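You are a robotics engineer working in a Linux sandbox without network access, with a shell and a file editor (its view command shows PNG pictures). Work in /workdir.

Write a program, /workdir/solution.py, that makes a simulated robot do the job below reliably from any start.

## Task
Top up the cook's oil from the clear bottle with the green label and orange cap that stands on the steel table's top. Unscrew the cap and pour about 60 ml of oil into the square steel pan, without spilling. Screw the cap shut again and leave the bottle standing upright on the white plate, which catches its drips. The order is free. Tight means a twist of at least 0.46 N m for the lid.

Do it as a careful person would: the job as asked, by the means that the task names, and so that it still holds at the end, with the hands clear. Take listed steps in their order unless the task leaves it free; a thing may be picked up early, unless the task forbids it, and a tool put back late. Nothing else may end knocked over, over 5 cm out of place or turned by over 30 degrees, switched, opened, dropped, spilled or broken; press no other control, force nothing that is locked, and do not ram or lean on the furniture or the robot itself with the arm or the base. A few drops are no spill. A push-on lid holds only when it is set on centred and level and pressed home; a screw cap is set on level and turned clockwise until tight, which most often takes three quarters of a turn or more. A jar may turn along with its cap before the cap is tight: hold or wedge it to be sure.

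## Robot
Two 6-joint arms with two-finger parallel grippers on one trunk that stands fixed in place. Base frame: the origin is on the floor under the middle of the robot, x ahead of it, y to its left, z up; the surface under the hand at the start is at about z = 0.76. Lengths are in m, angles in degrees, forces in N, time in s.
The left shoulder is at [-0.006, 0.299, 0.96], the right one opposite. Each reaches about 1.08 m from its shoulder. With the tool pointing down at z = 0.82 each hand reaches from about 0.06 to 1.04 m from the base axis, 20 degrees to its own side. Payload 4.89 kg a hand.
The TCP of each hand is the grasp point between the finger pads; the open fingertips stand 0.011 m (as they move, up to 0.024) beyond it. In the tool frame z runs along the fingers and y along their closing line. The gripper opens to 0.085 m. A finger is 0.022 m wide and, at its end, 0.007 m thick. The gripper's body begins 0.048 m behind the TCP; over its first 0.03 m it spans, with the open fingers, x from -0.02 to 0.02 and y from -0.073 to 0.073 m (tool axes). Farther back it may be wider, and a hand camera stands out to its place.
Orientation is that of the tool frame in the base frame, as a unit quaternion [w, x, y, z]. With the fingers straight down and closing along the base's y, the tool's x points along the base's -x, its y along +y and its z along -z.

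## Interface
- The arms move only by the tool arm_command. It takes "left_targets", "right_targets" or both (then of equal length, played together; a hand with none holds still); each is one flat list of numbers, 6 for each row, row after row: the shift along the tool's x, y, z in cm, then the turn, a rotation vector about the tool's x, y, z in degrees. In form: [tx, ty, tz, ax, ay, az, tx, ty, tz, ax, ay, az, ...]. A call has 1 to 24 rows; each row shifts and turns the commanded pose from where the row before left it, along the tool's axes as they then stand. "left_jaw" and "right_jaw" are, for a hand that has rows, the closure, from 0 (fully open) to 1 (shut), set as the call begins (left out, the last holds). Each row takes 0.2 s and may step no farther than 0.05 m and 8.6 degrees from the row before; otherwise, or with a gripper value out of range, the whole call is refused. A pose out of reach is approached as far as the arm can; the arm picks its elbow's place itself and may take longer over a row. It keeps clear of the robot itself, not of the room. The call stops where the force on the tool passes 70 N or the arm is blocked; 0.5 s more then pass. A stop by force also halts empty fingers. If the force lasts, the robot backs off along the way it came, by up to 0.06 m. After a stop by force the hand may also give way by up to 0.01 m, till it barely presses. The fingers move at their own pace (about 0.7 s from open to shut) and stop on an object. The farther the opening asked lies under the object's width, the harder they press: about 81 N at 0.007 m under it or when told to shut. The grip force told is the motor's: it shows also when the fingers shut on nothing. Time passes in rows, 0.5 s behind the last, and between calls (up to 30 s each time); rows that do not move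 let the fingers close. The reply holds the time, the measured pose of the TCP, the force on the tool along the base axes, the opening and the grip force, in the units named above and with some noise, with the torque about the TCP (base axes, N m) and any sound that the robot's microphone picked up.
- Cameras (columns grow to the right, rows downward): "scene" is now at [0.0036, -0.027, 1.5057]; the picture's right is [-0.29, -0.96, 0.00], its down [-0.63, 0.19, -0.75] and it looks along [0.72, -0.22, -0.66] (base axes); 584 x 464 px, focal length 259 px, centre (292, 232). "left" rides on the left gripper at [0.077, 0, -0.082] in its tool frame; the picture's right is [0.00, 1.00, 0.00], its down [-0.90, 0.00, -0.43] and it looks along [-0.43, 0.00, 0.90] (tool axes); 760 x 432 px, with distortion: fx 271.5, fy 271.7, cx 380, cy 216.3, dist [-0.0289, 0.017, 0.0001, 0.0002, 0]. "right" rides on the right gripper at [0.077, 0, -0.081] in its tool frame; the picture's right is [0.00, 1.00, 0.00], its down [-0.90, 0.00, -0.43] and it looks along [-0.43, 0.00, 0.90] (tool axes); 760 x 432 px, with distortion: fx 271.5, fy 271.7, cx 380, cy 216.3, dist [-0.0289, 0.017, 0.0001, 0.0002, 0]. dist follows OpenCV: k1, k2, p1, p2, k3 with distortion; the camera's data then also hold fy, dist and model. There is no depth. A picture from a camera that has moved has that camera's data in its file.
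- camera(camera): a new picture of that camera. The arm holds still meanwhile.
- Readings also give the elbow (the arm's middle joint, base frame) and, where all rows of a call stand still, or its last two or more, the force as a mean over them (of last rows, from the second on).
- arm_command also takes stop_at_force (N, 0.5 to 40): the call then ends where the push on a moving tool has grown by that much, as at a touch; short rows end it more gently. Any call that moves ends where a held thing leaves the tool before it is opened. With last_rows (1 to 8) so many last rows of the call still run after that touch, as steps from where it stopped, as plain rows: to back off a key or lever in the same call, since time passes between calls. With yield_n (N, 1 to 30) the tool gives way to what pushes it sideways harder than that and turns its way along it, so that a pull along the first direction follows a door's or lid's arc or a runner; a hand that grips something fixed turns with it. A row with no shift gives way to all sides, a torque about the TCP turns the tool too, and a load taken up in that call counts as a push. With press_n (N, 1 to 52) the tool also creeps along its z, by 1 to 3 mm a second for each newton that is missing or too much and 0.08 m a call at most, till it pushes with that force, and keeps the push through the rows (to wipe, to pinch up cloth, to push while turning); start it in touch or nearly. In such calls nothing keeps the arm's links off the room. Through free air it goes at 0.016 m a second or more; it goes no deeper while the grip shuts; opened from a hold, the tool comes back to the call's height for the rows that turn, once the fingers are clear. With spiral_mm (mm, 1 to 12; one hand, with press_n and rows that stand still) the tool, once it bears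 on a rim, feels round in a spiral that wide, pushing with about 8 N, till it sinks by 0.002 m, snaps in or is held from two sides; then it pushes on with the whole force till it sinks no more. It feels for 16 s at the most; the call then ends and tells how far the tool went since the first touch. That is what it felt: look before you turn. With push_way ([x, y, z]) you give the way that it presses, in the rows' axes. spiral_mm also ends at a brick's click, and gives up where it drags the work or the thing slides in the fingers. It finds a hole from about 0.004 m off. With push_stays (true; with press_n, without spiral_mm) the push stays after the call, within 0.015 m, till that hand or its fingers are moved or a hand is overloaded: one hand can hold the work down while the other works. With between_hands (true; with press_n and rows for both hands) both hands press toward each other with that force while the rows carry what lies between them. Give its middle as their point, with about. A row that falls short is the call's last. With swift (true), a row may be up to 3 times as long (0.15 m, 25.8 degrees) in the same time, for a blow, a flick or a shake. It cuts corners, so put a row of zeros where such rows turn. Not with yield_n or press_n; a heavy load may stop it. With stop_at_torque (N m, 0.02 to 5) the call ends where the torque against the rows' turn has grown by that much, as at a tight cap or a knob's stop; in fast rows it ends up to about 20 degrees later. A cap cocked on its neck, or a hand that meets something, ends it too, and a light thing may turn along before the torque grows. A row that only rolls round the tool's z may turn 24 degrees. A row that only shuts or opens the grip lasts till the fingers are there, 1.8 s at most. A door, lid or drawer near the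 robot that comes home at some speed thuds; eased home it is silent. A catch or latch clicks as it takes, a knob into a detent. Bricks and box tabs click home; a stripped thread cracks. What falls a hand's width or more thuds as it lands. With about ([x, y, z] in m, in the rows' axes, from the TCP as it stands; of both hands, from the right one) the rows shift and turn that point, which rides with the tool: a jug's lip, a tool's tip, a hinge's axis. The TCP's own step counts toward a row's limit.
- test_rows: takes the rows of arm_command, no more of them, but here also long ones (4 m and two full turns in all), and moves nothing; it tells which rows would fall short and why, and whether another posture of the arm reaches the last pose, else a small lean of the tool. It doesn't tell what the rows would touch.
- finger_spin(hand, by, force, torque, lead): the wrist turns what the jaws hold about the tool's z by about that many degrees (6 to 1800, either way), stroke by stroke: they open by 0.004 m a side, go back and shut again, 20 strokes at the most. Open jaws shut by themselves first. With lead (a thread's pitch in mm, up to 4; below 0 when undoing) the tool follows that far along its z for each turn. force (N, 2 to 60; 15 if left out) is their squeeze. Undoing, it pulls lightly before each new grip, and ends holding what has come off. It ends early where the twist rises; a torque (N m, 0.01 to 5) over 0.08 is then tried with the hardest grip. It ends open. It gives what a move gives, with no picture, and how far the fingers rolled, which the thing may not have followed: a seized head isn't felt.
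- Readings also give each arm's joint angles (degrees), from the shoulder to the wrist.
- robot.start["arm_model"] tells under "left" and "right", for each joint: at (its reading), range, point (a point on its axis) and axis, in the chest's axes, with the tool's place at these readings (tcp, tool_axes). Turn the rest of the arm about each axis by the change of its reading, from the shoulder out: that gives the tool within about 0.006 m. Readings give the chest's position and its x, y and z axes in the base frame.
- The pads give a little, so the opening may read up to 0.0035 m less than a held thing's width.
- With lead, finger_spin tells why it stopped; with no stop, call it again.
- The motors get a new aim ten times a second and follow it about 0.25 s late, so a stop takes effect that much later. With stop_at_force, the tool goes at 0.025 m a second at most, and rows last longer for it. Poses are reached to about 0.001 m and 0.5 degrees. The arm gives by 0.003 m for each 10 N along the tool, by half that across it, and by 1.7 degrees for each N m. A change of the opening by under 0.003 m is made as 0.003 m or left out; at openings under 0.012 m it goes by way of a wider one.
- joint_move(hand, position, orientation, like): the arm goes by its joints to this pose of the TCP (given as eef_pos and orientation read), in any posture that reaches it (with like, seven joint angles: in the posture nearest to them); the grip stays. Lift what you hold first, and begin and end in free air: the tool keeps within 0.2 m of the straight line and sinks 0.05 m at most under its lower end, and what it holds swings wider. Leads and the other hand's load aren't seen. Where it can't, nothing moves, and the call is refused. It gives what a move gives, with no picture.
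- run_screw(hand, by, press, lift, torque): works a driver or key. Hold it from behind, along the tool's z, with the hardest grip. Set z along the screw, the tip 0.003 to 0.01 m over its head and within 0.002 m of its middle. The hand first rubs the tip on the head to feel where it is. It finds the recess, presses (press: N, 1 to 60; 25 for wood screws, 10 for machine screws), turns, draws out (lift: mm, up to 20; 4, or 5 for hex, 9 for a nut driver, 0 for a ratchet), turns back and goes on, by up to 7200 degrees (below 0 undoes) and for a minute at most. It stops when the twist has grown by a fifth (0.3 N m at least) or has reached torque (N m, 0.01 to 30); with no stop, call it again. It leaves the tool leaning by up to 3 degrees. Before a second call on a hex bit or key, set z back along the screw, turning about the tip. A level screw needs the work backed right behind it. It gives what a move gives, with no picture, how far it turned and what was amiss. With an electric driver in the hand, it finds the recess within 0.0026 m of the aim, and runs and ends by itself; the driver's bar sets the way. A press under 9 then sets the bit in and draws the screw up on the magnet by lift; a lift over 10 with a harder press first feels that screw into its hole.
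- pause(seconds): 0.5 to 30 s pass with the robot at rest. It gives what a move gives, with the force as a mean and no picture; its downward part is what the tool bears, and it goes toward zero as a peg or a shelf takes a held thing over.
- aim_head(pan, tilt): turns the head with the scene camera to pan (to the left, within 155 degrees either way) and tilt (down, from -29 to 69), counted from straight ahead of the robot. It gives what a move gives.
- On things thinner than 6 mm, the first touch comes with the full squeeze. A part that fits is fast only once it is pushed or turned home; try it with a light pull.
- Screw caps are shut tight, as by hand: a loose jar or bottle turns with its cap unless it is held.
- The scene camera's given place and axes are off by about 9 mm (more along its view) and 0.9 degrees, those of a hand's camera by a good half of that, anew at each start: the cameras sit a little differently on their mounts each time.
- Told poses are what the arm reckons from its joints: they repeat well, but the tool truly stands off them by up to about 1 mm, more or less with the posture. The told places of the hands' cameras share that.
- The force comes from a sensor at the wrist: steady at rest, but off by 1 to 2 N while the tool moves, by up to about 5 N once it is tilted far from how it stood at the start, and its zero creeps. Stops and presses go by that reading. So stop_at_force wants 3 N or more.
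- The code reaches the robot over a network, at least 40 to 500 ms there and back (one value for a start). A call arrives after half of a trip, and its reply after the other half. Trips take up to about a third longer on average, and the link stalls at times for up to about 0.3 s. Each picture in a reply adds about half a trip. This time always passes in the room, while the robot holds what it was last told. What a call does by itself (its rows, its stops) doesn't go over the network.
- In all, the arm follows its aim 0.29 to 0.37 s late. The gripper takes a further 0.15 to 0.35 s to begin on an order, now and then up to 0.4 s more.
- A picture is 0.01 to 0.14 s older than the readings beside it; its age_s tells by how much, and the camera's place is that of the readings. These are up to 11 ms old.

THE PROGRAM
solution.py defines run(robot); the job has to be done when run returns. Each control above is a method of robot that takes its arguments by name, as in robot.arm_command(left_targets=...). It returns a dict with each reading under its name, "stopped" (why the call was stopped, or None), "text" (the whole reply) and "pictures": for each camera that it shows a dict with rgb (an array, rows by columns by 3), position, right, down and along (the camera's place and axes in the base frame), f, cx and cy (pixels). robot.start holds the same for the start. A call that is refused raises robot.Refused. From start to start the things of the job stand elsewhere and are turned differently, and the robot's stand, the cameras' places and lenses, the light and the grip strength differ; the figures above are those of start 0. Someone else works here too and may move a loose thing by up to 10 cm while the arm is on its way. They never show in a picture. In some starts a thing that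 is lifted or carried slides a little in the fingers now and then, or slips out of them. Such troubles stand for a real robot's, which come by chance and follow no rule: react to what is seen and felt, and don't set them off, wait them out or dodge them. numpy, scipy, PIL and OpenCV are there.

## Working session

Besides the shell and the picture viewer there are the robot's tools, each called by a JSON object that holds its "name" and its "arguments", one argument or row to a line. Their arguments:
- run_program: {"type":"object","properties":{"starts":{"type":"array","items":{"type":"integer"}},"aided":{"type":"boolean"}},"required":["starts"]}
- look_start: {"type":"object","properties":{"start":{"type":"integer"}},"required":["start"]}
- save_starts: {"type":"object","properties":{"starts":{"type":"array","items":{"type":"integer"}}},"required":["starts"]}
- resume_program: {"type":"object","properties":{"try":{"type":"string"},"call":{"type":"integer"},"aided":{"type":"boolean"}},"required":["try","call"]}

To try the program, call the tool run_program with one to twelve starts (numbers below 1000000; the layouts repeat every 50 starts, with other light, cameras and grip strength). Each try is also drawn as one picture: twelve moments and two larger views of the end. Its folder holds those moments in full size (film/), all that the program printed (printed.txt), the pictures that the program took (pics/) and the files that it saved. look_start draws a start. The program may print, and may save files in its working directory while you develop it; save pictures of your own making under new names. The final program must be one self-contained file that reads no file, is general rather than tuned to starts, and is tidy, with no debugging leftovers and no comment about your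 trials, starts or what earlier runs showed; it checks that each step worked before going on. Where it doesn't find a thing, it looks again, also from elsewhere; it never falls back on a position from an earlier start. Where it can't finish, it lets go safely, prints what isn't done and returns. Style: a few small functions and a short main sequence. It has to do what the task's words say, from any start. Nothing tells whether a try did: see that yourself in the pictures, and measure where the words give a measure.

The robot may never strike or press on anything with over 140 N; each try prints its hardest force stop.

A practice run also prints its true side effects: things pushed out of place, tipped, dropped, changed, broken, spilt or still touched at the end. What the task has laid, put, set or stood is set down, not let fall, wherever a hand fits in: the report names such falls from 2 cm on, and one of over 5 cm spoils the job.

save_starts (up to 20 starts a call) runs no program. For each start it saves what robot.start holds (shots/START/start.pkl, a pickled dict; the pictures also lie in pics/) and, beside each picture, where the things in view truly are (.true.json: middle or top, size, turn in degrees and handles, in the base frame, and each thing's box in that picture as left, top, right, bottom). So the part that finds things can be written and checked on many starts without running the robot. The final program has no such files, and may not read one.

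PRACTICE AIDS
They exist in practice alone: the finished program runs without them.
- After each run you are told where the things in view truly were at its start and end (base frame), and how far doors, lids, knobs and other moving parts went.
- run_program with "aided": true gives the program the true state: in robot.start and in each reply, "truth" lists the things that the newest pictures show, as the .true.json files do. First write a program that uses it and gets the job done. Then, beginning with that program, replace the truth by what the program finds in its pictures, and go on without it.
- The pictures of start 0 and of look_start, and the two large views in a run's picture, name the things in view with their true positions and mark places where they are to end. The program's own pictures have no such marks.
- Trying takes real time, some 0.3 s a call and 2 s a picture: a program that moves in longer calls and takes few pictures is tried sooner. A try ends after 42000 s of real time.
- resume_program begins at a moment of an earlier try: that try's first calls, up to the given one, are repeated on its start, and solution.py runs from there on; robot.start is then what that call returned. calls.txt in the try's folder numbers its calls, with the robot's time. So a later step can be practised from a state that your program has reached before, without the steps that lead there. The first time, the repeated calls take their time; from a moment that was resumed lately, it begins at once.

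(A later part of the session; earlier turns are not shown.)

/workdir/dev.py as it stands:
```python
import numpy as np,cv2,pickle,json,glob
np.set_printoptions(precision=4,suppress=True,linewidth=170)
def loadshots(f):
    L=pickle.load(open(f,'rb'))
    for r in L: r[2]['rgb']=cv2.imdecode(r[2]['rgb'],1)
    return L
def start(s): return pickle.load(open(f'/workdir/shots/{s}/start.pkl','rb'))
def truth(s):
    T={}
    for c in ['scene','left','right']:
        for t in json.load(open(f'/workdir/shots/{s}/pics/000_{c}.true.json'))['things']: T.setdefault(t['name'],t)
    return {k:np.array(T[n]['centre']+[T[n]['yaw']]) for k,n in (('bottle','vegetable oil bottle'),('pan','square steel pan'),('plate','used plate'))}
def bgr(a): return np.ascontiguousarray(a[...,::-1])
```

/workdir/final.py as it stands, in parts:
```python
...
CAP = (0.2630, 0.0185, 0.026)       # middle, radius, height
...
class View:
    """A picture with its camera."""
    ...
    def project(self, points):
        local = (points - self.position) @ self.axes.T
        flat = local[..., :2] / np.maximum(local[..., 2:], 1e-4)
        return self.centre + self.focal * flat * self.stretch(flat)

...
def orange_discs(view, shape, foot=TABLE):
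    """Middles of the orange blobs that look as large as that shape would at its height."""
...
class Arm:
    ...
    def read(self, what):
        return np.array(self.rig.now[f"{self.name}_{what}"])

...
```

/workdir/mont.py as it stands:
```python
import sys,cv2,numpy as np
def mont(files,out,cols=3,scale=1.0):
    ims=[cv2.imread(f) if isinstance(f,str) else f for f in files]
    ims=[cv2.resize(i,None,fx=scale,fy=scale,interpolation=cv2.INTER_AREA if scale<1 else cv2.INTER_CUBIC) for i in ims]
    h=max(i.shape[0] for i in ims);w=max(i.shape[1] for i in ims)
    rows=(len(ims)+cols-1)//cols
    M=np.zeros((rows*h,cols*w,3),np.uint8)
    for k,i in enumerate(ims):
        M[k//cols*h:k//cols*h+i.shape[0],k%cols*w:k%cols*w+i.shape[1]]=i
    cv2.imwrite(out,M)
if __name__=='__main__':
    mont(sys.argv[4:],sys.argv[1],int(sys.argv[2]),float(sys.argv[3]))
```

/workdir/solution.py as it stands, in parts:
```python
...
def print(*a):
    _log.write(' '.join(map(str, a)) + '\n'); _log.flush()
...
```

```bash
cd /workdir; cut -c1-230 runs/009_start0/log.txt | sed -n '9,36p' | grep -v park; echo; grep -v "^  #" runs/009_start5/log.txt; tail -32 runs/009_start5/log.txt | cut -c1-250 | grep -v park
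```

```text
scene [ 0.8624 -0.2031] [0.784 0.076] [ 0.672 -0.432] [ 0.608 -0.128] 45
  #10 13.9 arm r take_by_cap<carry<run [0.8164, -0.2129, 1.1592] F [-0.7, -0.2, -0.3] w 0.0853 0.2  
  #11 cam right take_by_cap<carry<run [4] ('bottle', [0.864, -0.202, 0.896], -8.0, 0) ('el pan', [0.79, 0.076, 0.81], -124.0, 0) (' plate', [0.681, -0.441, 0.77], -95.0, 0) ('lid', [0.864, -0.202, 1.027], -8.0, 0)
  #12 14.9 arm r take_by_cap<carry<run [0.8223, -0.2137, 1.1392] F [0.1, 0.2, -0.7] w 0.0853 0.0  
  #13 cam right take_by_cap<carry<run [5] ('bottle', [0.864, -0.202, 0.896], -8.0, 0) ('el pan', [0.79, 0.076, 0.81], -124.0, 0) (' plate', [0.681, -0.441, 0.77], -95.0, 0) ('lid', [0.864, -0.202, 1.027], -8.0, 0)
  #14 16.4 arm r take_by_cap<carry<run [0.8387, -0.2093, 1.0947] F [-0.1, -0.3, -0.3] w 0.0853 0.0  
  #15 19.5 arm r take_by_cap<carry<run [0.8585, -0.2037, 1.0384] F [-0.1, 0.1, -0.3] w 0.0853 0.1  
  #16 22.2 arm r jaw<take_by_cap<carry [0.8584, -0.2036, 1.0385] F [-0.5, 0.3, -0.1] w 0.036 80.5  
  #17 23.3 pause weigh<carry<run [-0.04, 0.59, -0.38] [-0.45, 0.33, -0.49] 
  #18 24.9 arm r carry<run [0.8583, -0.2041, 1.0794] F [-0.1, 0.6, -9.2] w 0.036 80.7  
  #19 25.9 pause weigh<carry<run [-0.1, 0.55, -0.36] [-0.01, 0.25, -9.69] 
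weight 9.2 lift 0.04 right 70
  #20 29.7 arm r carry<run [0.6041, -0.1314, 1.0791] F [0.1, -0.2, -9.2] w 0.036 80.4  
  #21 33.4 arm r set_down<carry<run [0.605, -0.1293, 1.0388] F [-0.2, -0.1, -6.3] w 0.036 80.7 stopped in row 16 (right hand): the force on the tool changed by as much as was asked; the commanded pose now  
  #22 35.4 arm r jaw<carry<run [0.6045, -0.129, 1.0385] F [-0.4, 0.2, -0.6] w 0.0849 0.0  
  #23 37.0 arm r carry<run [0.5802, -0.1421, 1.1146] F [-0.1, -0.2, -0.8] w 0.0849 0.1  
  #27 44.0 joi r swing<hold_bottle<run [0.5089, -0.2274, 1.185] F [-1.0, 0.5, -4.3] w 0.0849 0.1  
  #28 47.3 arm r hold_bottle<run [0.5097, -0.2274, 0.8847] F [-1.2, 0.9, -4.3] w 0.0849 0.1  
  #29 51.7 arm l centre_on_cap<hold_bottle<run [0.6087, -0.1271, 1.1102] F [-0.2, 0.5, -0.8] w 0.0853 0.2  
  #30 cam left centre_on_cap<hold_bottle<run [6] ('bottle', [0.612, -0.126, 0.896], 5.0, 0) ('el pan', [0.79, 0.076, 0.81], -124.0, 0) (' plate', [0.681, -0.441, 0.77], -95.0, 0) ('lid', [0.612, -0.126, 1.027], 5.0, 0)
  #31 54.9 arm l centre_on_cap<hold_bottle<run [0.6078, -0.1278, 1.1127] F [-0.5, 0.3, -0.3] w 0.0853 0.0  
  #32 58.0 arm l centre_on_cap<hold_bottle<run [0.6081, -0.1276, 1.1132] F [-0.2, 0.5, 0.3] w 0.0853 0.0  
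  #33 cam left centre_on_cap<hold_bottle<run [7] ('bottle', [0.612, -0.126, 0.896], 5.0, 0) ('el pan', [0.79, 0.076, 0.81], -124.0, 0) (' plate', [0.681, -0.441, 0.77], -95.0, 0) ('lid', [0.612, -0.126, 1.027], 5.0, 0)
Traceback (most recent call last):

scene [ 0.4584 -0.2019] [ 0.708 -0.272] [0.836 0.244] [ 0.72  -0.016] -45
weight 10.969999999999999 lift 0.08 right 90
cap width 0.0364
turn 59.046177833258476 -45
turn 48.55583962082084 -45
turn 44.71606495449523 -45
body width 0.0704 38.6
unscrew it has come off its thread and is still held -340.0
pan [ 0.708 -0.272] [ 0.716 -0.276] -30
tilt 83.5 0.35999999999999943
seat stopped in row 14 (right hand): the force on the tool changed by as much as was asked; the commanded pose now lies on the row's line, as far along as the tool got [-0.0004  0.0002 -0.0048]
screw the twist at the wrist rose to the torque asked for 248.0 [ 0.0003 -0.0002 -0.0082]
plate [0.836 0.24 ]
weight 7.859999999999999 lift 0.08 left 90
  #144 239.4 arm l jaw<run [0.7085, -0.0205, 0.8859] F [-0.4, -0.8, -1.6] w 0.0852 0.1  
  #145 241.5 arm l run [0.6094, 0.0792, 0.8858] F [-0.4, -1.0, -2.0] w 0.0852 0.1  
  #150 253.2 arm l run [0.636, 0.2507, 1.26] F [0.1, -0.1, -0.5] w 0.0852 0.0  
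  #151 cam left run [29] ('bottle', [0.711, -0.021, 0.896], -50.0, 0) ('el pan', [0.71, -0.276, 0.81], 56.0, 0) (' plate', [0.831, 0.243, 0.77], 19.0, 0) ('lid', [0.711, -0.021, 1.028], 20.0, 0)
  #152 255.0 arm r run [0.6361, -0.25, 1.2597] F [0.0, -0.3, -0.5] w 0.0852 0.2  
  #153 cam right run [30] ('bottle', [0.711, -0.021, 0.896], -50.0, 0) ('el pan', [0.71, -0.276, 0.81], 56.0, 0) (' plate', [0.831, 0.243, 0.77], 19.0, 0) ('lid', [0.711, -0.021, 1.028], 20.0, 0)
plate [0.836 0.24 ]
  #155 259.3 arm l take_by_cap<carry<run [0.7091, -0.0195, 1.1394] F [0.5, 0.0, -0.1] w 0.0852 0.0  
  #156 cam left take_by_cap<carry<run [31] ('bottle', [0.711, -0.021, 0.896], -50.0, 0) ('el pan', [0.71, -0.276, 0.81], 56.0, 0) (' plate', [0.831, 0.243, 0.77], 19.0, 0) ('lid', [0.711, -0.021, 1.028], 20.0, 0)
  #157 260.3 arm l take_by_cap<carry<run [0.7115, -0.0215, 1.1221] F [0.3, 0.1, 0.4] w 0.0852 0.1  
  #158 cam left take_by_cap<carry<run [32] ('bottle', [0.711, -0.021, 0.896], -50.0, 0) ('el pan', [0.71, -0.276, 0.81], 56.0, 0) (' plate', [0.831, 0.243, 0.77], 19.0, 0) ('lid', [0.711, -0.021, 1.028], 20.0, 0)
  #159 261.6 arm l take_by_cap<carry<run [0.7104, -0.0222, 1.1004] F [0.2, -0.1, -0.2] w 0.0852 0.1  
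  #160 264.7 arm l take_by_cap<carry<run [0.7109, -0.0225, 1.042] F [0.4, -0.6, 0.7] w 0.0852 0.1  
  #161 266.8 arm l jaw<take_by_cap<carry [0.711, -0.0224, 1.042] F [0.8, 0.0, 0.9] w 0.036 62.6  
  #162 267.9 pause weigh<carry<run [0.77, 0.02, 0.98] [0.34, -0.14, 0.04] 
  #163 269.8 arm l carry<run [0.7116, -0.0227, 1.1213] F [0.9, 0.3, -6.8] w 0.036 63.1  
  #164 270.9 pause weigh<carry<run [0.9, 0.24, -6.88] [0.37, -0.07, 0.04] 
weight 7.859999999999999 lift 0.08 left 90
  #165 272.8 arm l carry<run [0.7872, 0.0324, 1.1208] F [0.3, 0.2, -6.7] w 0.036 63.0  
  #166 277.5 arm l set_down<carry<run [0.7989, 0.0854, 1.0963] F [1.0, 0.5, -6.7] w 0.036 62.4  
  #167 282.3 arm l set_down<carry<run [0.8114, 0.1372, 1.0728] F [1.1, 0.0, -7.3] w 0.036 63.0  
  #168 285.3 arm l set_down<carry<run [0.8174, 0.1626, 1.0621] F [0.4, 0.0, -4.7] w 0.036 62.4 stopped in row 12 (left hand): the force on the tool changed by as much as was asked; the commanded pose now l 
  #169 287.2 arm l jaw<carry<run [0.8165, 0.1628, 1.061] F [0.4, -0.1, 0.0] w 0.0852 0.1  ['heard: thud']
  #170 288.9 arm l carry<run [0.8168, 0.1624, 1.1411] F [1.0, -0.3, -0.3] w 0.0852 0.1  
```

View /workdir/runs/009_start5/film.png

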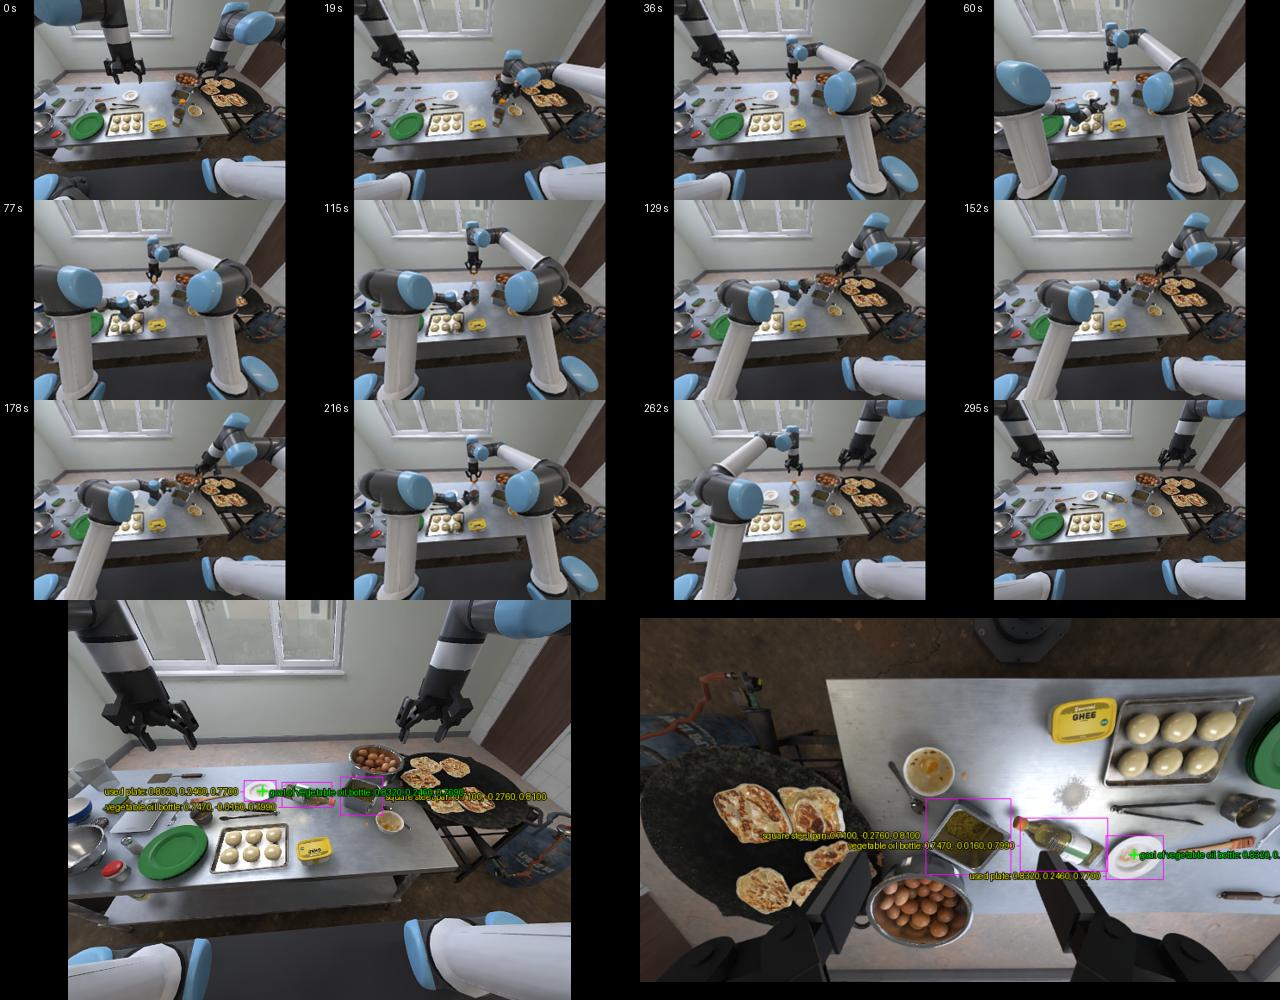

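```bash
cd /workdir; sed -n '163,168p' runs/009_start5/calls.txt; grep -n "def follow" -A18 runs/009_start5/solution.py | tail -12;  grep -n "^def carry" -A15 runs/009_start5/solution.py; grep -E "carry<run|pour<run|set_down" runs/009_start5/log.txt | grep -v -E "cam |pause|take_by" | cut -c1-130 | head -14
cat > t5.py <<'E'
from dev import *
from mont import mont
exec(open('final.py').read())
L=[]
for s in (0,13):
    for r in loadshots(f'runs/009_start{s}/shots.pkl')[6:8]:
        v=View(r[2]); print(orange_discs(v,CAP)); L.append(bgr(v.rgb[100:330,250:510]))
        h=cv2.cvtColor(v.rgb,cv2.COLOR_RGB2HSV); u=v.project(np.array(r[3][-1]['centre'])).astype(int); print(u,h[u[1],u[0]])
mont(L,'v/a.png',4,1.5)
E
python3 t5.py
```

```text
163 269.8 s arm_command
164 270.9 s pause
165 272.8 s arm_command
166 277.5 s arm_command
167 282.3 s arm_command
168 285.3 s arm_command
314-                now = facing @ Rotation.from_rotvec(swing * k / count).as_matrix()
315-                rows.append(np.r_[now.T @ (position - here) * 100, np.degrees(swing)] / count)
316-            here, facing = position, axes
317-        for part in np.array_split(rows, (len(rows) + 23) // 24):
318-            reply = self.rig.call("arm_command", **{f"{self.name}_targets": part.ravel().tolist()}, **options)
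319-            if reply["stopped"]:
320-                return reply["stopped"]
321-        return None
322-
323-    def move(self, position=None, axes=None, **options):
324-        here, facing = self.pose()
325-        return self.follow([(here if position is None else position, facing if axes is None else axes)], **options)
481:def carry(rig, scene, goal):
482-    arm, pitch = take_by_cap(rig, scene, goal)
483-    corner, lift = scene.route(scene.bottle, goal)
484-    empty = arm.weigh()
485-    arm.shift(lift * UP, step=0.015)
486-    print("weight", arm.weigh() - empty, "lift", lift, arm.name, pitch)
487-    grasps = [cap_grasp(arm, place, pitch) for place in (corner, goal)]
488-    stopped = arm.follow([(tip + lift * UP, axes) for tip, axes in grasps], step=0.02, turn=4)
489-    if stopped:
490-        raise Trouble(stopped)
491-    set_down(arm, grasps[1][0])
492-    arm.jaw(0.0)
493-    arm.shift(-0.08 * grasps[1][1][:, 2], step=0.02)
494-    scene.bottle = goal
495-
496-
  #18 24.1 arm r carry<run [0.4633, -0.1993, 1.1213] F [0.3, -0.1, -8.0] w 0.0364 61.2  
  #20 29.4 arm r carry<run [0.7189, -0.0148, 1.1186] F [-0.1, -0.3, -7.7] w 0.0364 61.4  
  #21 33.3 arm r set_down<carry<run [0.7188, -0.0152, 1.0717] F [0.3, -0.1, -7.1] w 0.0364 61.3  
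  #22 36.4 arm r set_down<carry<run [0.7188, -0.0153, 1.0421] F [0.5, -0.4, -4.8] w 0.0364 61.0 stopped in row 12 (right hand): th
  #23 38.3 arm r jaw<carry<run [0.7184, -0.0153, 1.042] F [0.6, -0.1, 0.2] w 0.0852 0.0  
  #24 40.0 arm r carry<run [0.7183, -0.0153, 1.1222] F [0.6, -0.2, -0.4] w 0.0852 0.1  
  #50 114.8 arm r pour<run [0.7123, -0.0193, 1.119] F [0.8, 0.0, 0.0] w 0.0364 62.6  
  #51 117.4 arm r pour<run [0.5416, -0.31, 1.181] F [1.3, -0.5, -1.2] w 0.0364 62.8  
  #54 119.5 arm l pour<run [0.7099, -0.0195, 0.9408] F [-0.8, -0.6, -8.7] w 0.07 36.3  
  #55 121.9 arm l pour<run [0.8151, -0.1036, 0.9392] F [-0.3, 0.1, -8.7] w 0.07 36.7  
  #57 125.9 arm l pour<run [0.7962, -0.1369, 0.9407] F [0.4, 0.2, -8.7] w 0.0704 37.7  
  #58 126.9 arm l pour<run [0.7961, -0.1375, 0.9401] F [0.0, -0.1, -8.6] w 0.0704 37.9  
  #61 129.9 arm l pour<run [0.7963, -0.1375, 0.9396] F [-0.1, -0.3, -8.6] w 0.0704 37.5  
  #64 133.1 arm l pour<run [0.7958, -0.1382, 0.9406] F [0.0, -0.5, -9.5] w 0.0704 37.5  
[]
[382 208] [ 14 102 219]
[array([ 0.6111, -0.1205,  1.0135])]
[378 216] [ 17 222 206]
[]
[366 217] [ 18  93 237]
[array([0.5206, 0.0108, 1.0182])]
[393 207] [ 18 198 236]
```

View /workdir/v/a.png

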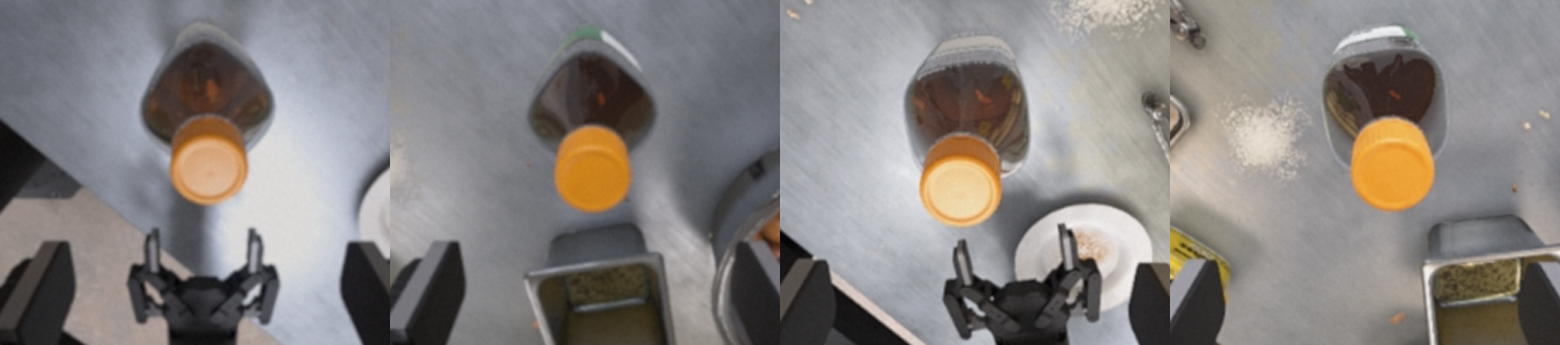

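```bash
cd /workdir; ls; ls runs | tail -20; cat build.sh; wc -l src/*
```

```text
__pycache__
build.sh
crop.py
data
dev.py
e1.py
e2.py
e3.py
e4.py
e5.py
e6.py
final.py
kin.py
lib0.py
mont.py
pics
runs
shots
solution.py
src
start0
t1.py
t2.py
t3.py
t4.py
t5.py
tab.py
v
003_start0
004_start0
005_start0
006_start0
007_start0
008_start0
008_start1
008_start10
008_start13
008_start15
008_start18
008_start23
008_start25
008_start29
008_start3
008_start5
008_start8
009_start0
009_start13
009_start5
#!/bin/bash
cd /workdir; cat src/[a-f]_*.py > final.py
if [ "$1" = final ]; then cp final.py solution.py; else cat final.py src/z_dev.py $2 > solution.py; fi
python3 -m py_compile solution.py
   24 src/a_head.py
  207 src/b_see.py
  132 src/c_arm.py
  196 src/d_job.py
   51 src/e_pour.py
   30 src/f_main.py
   38 src/z_dev.py
  678 total
```

```bash
cd /workdir; cat src/a_head.py src/b_see.py
```

```text
"""Top up the pan with oil from the bottle, cap it again and stand it on the plate."""
import cv2
import numpy as np
from scipy.optimize import least_squares
from scipy.spatial.transform import Rotation

UP = np.array([0.0, 0.0, 1.0])
TABLE = 0.76

# Sizes of the things, in m; the bottle's heights count from its foot.
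MOUTH, MOUTH_RADIUS = 0.273, 0.013
CAP = (0.2630, 0.0185, 0.026)       # middle, radius, height
RING = (0.2535, 0.0175, 0.006)      # the orange ring that stays on the neck
LABEL_FOOT, LABEL_WIDTH, LABEL_CORNER = 0.040, 0.076, 0.02
PAN_OPENING, PAN_RIM, PAN_RADIUS = (0.146, 0.130), 0.10, 0.11
PLATE_RADIUS, PLATE_RIM = 0.084, 0.019

# The map of the table, seen from above.
CELL = 0.004
MAP_X, MAP_Y = np.meshgrid(np.arange(0.08, 1.28, CELL), np.arange(-0.72, 0.72, CELL), indexing="ij")


class Trouble(Exception):
    """A step has failed for good."""


# ---------------------------------------------------------------- seeing

class View:
    """A picture with its camera."""

    def __init__(self, picture):
        self.rgb = np.ascontiguousarray(picture["rgb"])
        self.position = np.array(picture["position"], float)
        self.axes = np.array([picture["right"], picture["down"], picture["along"]], float)
        self.focal = np.array([picture["f"], picture.get("fy", picture["f"])])
        self.centre = np.array([picture["cx"], picture["cy"]]) - 0.5
        self.radial = np.array(picture.get("dist", (0, 0)))[:2]
        self.on_hand = "dist" in picture

    def stretch(self, flat):
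        r2 = np.minimum(np.sum(flat ** 2, axis=-1, keepdims=True), 4.0)
        return 1 + self.radial[0] * r2 + self.radial[1] * r2 ** 2

    def project(self, points):
        local = (points - self.position) @ self.axes.T
        flat = local[..., :2] / np.maximum(local[..., 2:], 1e-4)
        return self.centre + self.focal * flat * self.stretch(flat)

    def rays(self, pixels):
        bent = flat = (np.asarray(pixels, float) - self.centre) / self.focal
        for _ in range(4):
            flat = bent / self.stretch(flat)
        rays = np.concatenate([flat, np.ones_like(flat[..., :1])], axis=-1) @ self.axes
        return rays / np.linalg.norm(rays, axis=-1, keepdims=True)

    def sample(self, image, points):
        pixels = self.project(points).astype(np.float32)
        return cv2.remap(image, pixels, None, cv2.INTER_LINEAR, borderMode=cv2.BORDER_REPLICATE)

    def from_above(self, height):
        """The picture laid onto the map at that height over the table, and where it reaches."""
        points = np.dstack([MAP_X, MAP_Y, np.full_like(MAP_X, TABLE + height)])
        pixels = self.project(points)
        seen = np.all((pixels > 1) & (pixels < np.array(self.rgb.shape[1::-1]) - 2), axis=-1)
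        if self.on_hand:    # its own fingers hide the lower middle
            across, down = np.moveaxis(pixels - self.centre, -1, 0)
            seen &= down < 32 + 0.45 * np.maximum(np.abs(across) - 150, 0)
        return self.sample(self.rgb.astype(np.float32), points), seen


def orange_discs(view, shape, foot=TABLE):
    """Middles of the orange blobs that look as large as that shape would at its height."""
    middle, radius, height = shape
    hue, saturation, value = cv2.split(cv2.cvtColor(cv2.GaussianBlur(view.rgb, (0, 0), 0.7), cv2.COLOR_RGB2HSV))
    mask = ((hue >= 9) & (hue <= 22) & (saturation > 150) & (value > 95)).astype(np.uint8)
    found = []
    for contour in cv2.findContours(mask, cv2.RETR_EXTERNAL, cv2.CHAIN_APPROX_NONE)[0]:
        if len(contour) < 12:
            continue
        filled = cv2.fillConvexPoly(np.zeros_like(mask), cv2.convexHull(contour), 1)
        rays = view.rays(np.argwhere(filled)[:, ::-1])
        angles = (rays @ view.axes[2]) ** 3 / view.focal.prod()
        ray = angles @ rays / np.linalg.norm(angles @ rays)
        area = np.pi * radius ** 2 * abs(ray[2]) + 2 * radius * height * np.hypot(*ray[:2])
        by_size = np.sqrt(area / angles.sum())
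        size_error = by_size * (0.02 + 0.7 / np.sqrt(len(rays)))
        height_error = 0.004 + 0.008 * by_size
        miss = foot + middle - view.position[2] - by_size * ray[2]
        spread = (size_error * ray[2]) ** 2 + height_error ** 2
        if miss ** 2 < 9 * spread and mask[filled > 0].mean() > 0.8 * (shape is CAP):
            found.append(view.position + ray * (by_size + miss * ray[2] * size_error ** 2 / spread))
    return found


def has_label(view, top):
    """Whether the green label shows under that place."""
    hue, saturation, value = cv2.split(cv2.cvtColor(view.rgb, cv2.COLOR_RGB2HSV))
    green = ((hue > 40) & (hue < 95) & (saturation > 70) & (value > 25)).astype(np.float32)
    x, y, z = np.meshgrid(*2 * [np.linspace(-0.035, 0.035, 15)], TABLE + np.linspace(0.04, 0.11, 15))
    return view.sample(green, np.stack([x + top[0], y + top[1], z], axis=-1).reshape(15, -1, 3)).mean() > 0.03


def find_bottle(views):
    """The place at which most views show the cap over the label, or None."""
    caps = [(cap, has_label(view, cap)) for view in views for cap in orange_discs(view, CAP)]
    groups = [[c for c in caps if np.linalg.norm(c[0][:2] - cap[:2]) < 0.035] for cap, label in caps if label]
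    best = max(groups, key=len, default=[])
    return np.median([cap[:2] for cap, _ in best], axis=0) if len(best) >= 2 else None


def rounded_box(size, corner, turn, count=120):
    """Points and outward normals round a rectangle with round corners."""
    angles = np.linspace(0, 2 * np.pi, count, endpoint=False)
    circle = np.column_stack([np.cos(angles), np.sin(angles)])
    core = np.array(size) / 2 - corner
    nearest = np.clip(circle * np.linalg.norm(np.array(size) / 2), -core, core)
    normals = circle * np.linalg.norm(np.array(size) / 2) - nearest
    normals /= np.linalg.norm(normals, axis=1, keepdims=True)
    spin = about_up(turn)[:2, :2].T
    return (nearest + corner * normals) @ spin, normals @ spin


def kernel(points, weights):
    """A filter that takes the weighted mean of the map at these offsets."""
    half = int(np.abs(points).max() / CELL) + 4
    image = np.zeros((2 * half + 1, 2 * half + 1), np.float32)
    np.add.at(image, tuple(np.round(points / CELL).astype(int).T + half), weights / len(points))
    return cv2.GaussianBlur(image, (0, 0), 0.8)


def mean_over(image, inner, outer):
    """The mean of the map over a ring round each cell."""
    reach = np.arange(-int(outer / CELL), int(outer / CELL) + 1) * CELL
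    distance = np.hypot(reach, reach[:, None])
    ring = ((distance >= inner) & (distance <= outer)).astype(np.float32)
    return cv2.filter2D(image.astype(np.float32), -1, ring / ring.sum(), borderType=cv2.BORDER_CONSTANT)


def slopes(image, blur=0.6):
    """Relative change of one channel per cell along x and y, as complex numbers."""
    level = cv2.GaussianBlur(np.log(image + 20), (0, 0), blur)
    return np.gradient(level, axis=0) + 1j * np.gradient(level, axis=1)


def match(field, points, wanted):
    """How well a field of directions agrees with the wanted ones round each cell, up to 1."""
    return sum(cv2.filter2D(part(field).astype(np.float32), -1, kernel(points, part(wanted)))
               for part in (np.real, np.imag))


def pan_score(view):
    """A bright square rim round a dark, olive inside."""
    image, seen = view.from_above(PAN_RIM)
    red, green, blue = cv2.split(cv2.GaussianBlur(image, (0, 0), 1) + 5)
    olive = (blue < 0.92 * green) & (red > 0.85 * green) & (red < 1.4 * green) & (green < 135)
    slope = slopes(image[..., 2])
    field = slope / np.hypot(np.abs(slope), 0.06)
    rims = [rounded_box(PAN_OPENING, 0.022, turn) for turn in range(0, 180, 6)]
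    score = np.max([match(field, points, normals @ [1, 1j]) for points, normals in rims], axis=0)
    return score * np.minimum(mean_over(olive, 0, 0.055) / 0.5, 1), mean_over(seen, 0, 0.095) > 0.93


def plate_score(view):
    """A round edge, lighter or darker than the table, with a plain white rim inside it."""
    image, seen = view.from_above(PLATE_RIM)
    white = (image.min(axis=2) > 0.75 * image.max(axis=2)) & (image.min(axis=2) > 110)
    slope = slopes(image.mean(axis=2))
    points, normals = rounded_box(2 * [2 * PLATE_RADIUS], PLATE_RADIUS, 0)
    score = match(slope ** 2 / (np.abs(slope) ** 2 + 0.015 ** 2), points, (normals @ [1, 1j]) ** 2)
    return score * mean_over(white, 0.045, 0.075) ** 2, mean_over(seen, 0, 0.09) > 0.93


def clearance_map(views, bottle):
    """For each cell, how far it is from anything but bare steel; the bottle doesn't count."""
    busy, count = np.zeros_like(MAP_X), np.zeros_like(MAP_X)
    for view in views:
        image, seen = view.from_above(0.0)
        red, green, blue = (slopes(channel, 1.2) for channel in cv2.split(image))
        smooth = cv2.GaussianBlur(image, (0, 0), 1.5)
        edge = (np.abs(green) > 0.035) | (np.abs(red - blue) > 0.02)
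        coloured = (smooth.min(axis=2) < 0.68 * smooth.max(axis=2)) | (smooth.max(axis=2) < 55)
        busy += seen * cv2.dilate((edge | coloured).astype(np.uint8), np.ones((3, 3)))
        count += seen
    free = (busy < 0.6 * count) | (np.hypot(MAP_X - bottle[0], MAP_Y - bottle[1]) < 0.06)
    free = cv2.morphologyEx(free.astype(np.uint8), cv2.MORPH_CLOSE, np.ones((5, 5)))
    return cv2.distanceTransform(free, cv2.DIST_L2, 5) * CELL


def find(scorer, views, near=None):
    """The place that the views together rate best, or None."""
    total, count = np.zeros_like(MAP_X), np.zeros_like(MAP_X)
    for score, seen in map(scorer, views):
        total += seen * (cv2.dilate(score, np.ones((5, 5))) if len(views) > 1 else score)
        count += seen
    score = total / np.maximum(count, min(len(views), 2))
    if near is not None:
        score[np.hypot(MAP_X - near[0], MAP_Y - near[1]) > 0.15] = 0
    best = np.unravel_index(cv2.GaussianBlur(score, (0, 0), 1.0).argmax(), score.shape)
    find.last = score, best
    return np.array([MAP_X[best], MAP_Y[best]]) if score[best] > 0.3 else None


def about_up(degrees):
    return Rotation.from_euler("z", degrees, degrees=True).as_matrix()


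def bottle_turn(view, place):
    """The turn of the bottle's flat sides about the vertical, from the label's lower edge; or None."""
    toward = (view.position[:2] - place) / np.linalg.norm(view.position[:2] - place)
    across, along = np.meshgrid(np.arange(-0.033, 0.0331, 0.001), np.arange(0.075, -0.03, -0.0003), indexing="ij")
    flat = place + along[..., None] * toward + across[..., None] * [-toward[1], toward[0]]
    red, green, blue = cv2.split(view.sample(view.rgb.astype(np.float32),
                                             np.dstack([flat, np.full_like(along, TABLE + LABEL_FOOT)])))
    greenness = cv2.blur((green - np.maximum(red, 0.9 * blue)) / (green + red + 20), (3, 1))
    hit = greenness > 0.1
    lines = np.flatnonzero(hit.any(axis=1))
    if len(lines) < 35:
        return None
    edge = flat[lines, hit.argmax(axis=1)[lines]]

    def misses(guess):
        beyond = np.abs((edge - guess[:2]) @ about_up(guess[2])[:2, :2]) - (LABEL_WIDTH / 2 - LABEL_CORNER)
        distance = np.linalg.norm(np.maximum(beyond, 0), axis=1) + np.minimum(beyond.max(axis=1), 0)
        return np.r_[distance - LABEL_CORNER, 0.15 * (guess[:2] - place)]

    fits = [least_squares(misses, [*place, turn], loss="cauchy", f_scale=0.001, x_scale=[0.001, 0.001, 2])
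            for turn in range(0, 90, 15)]
    best = min(fits, key=lambda fit: fit.cost)
    bottle_turn.last = best, edge
    return best.x[2] if np.median(np.abs(best.fun)) < 0.001 else None
```

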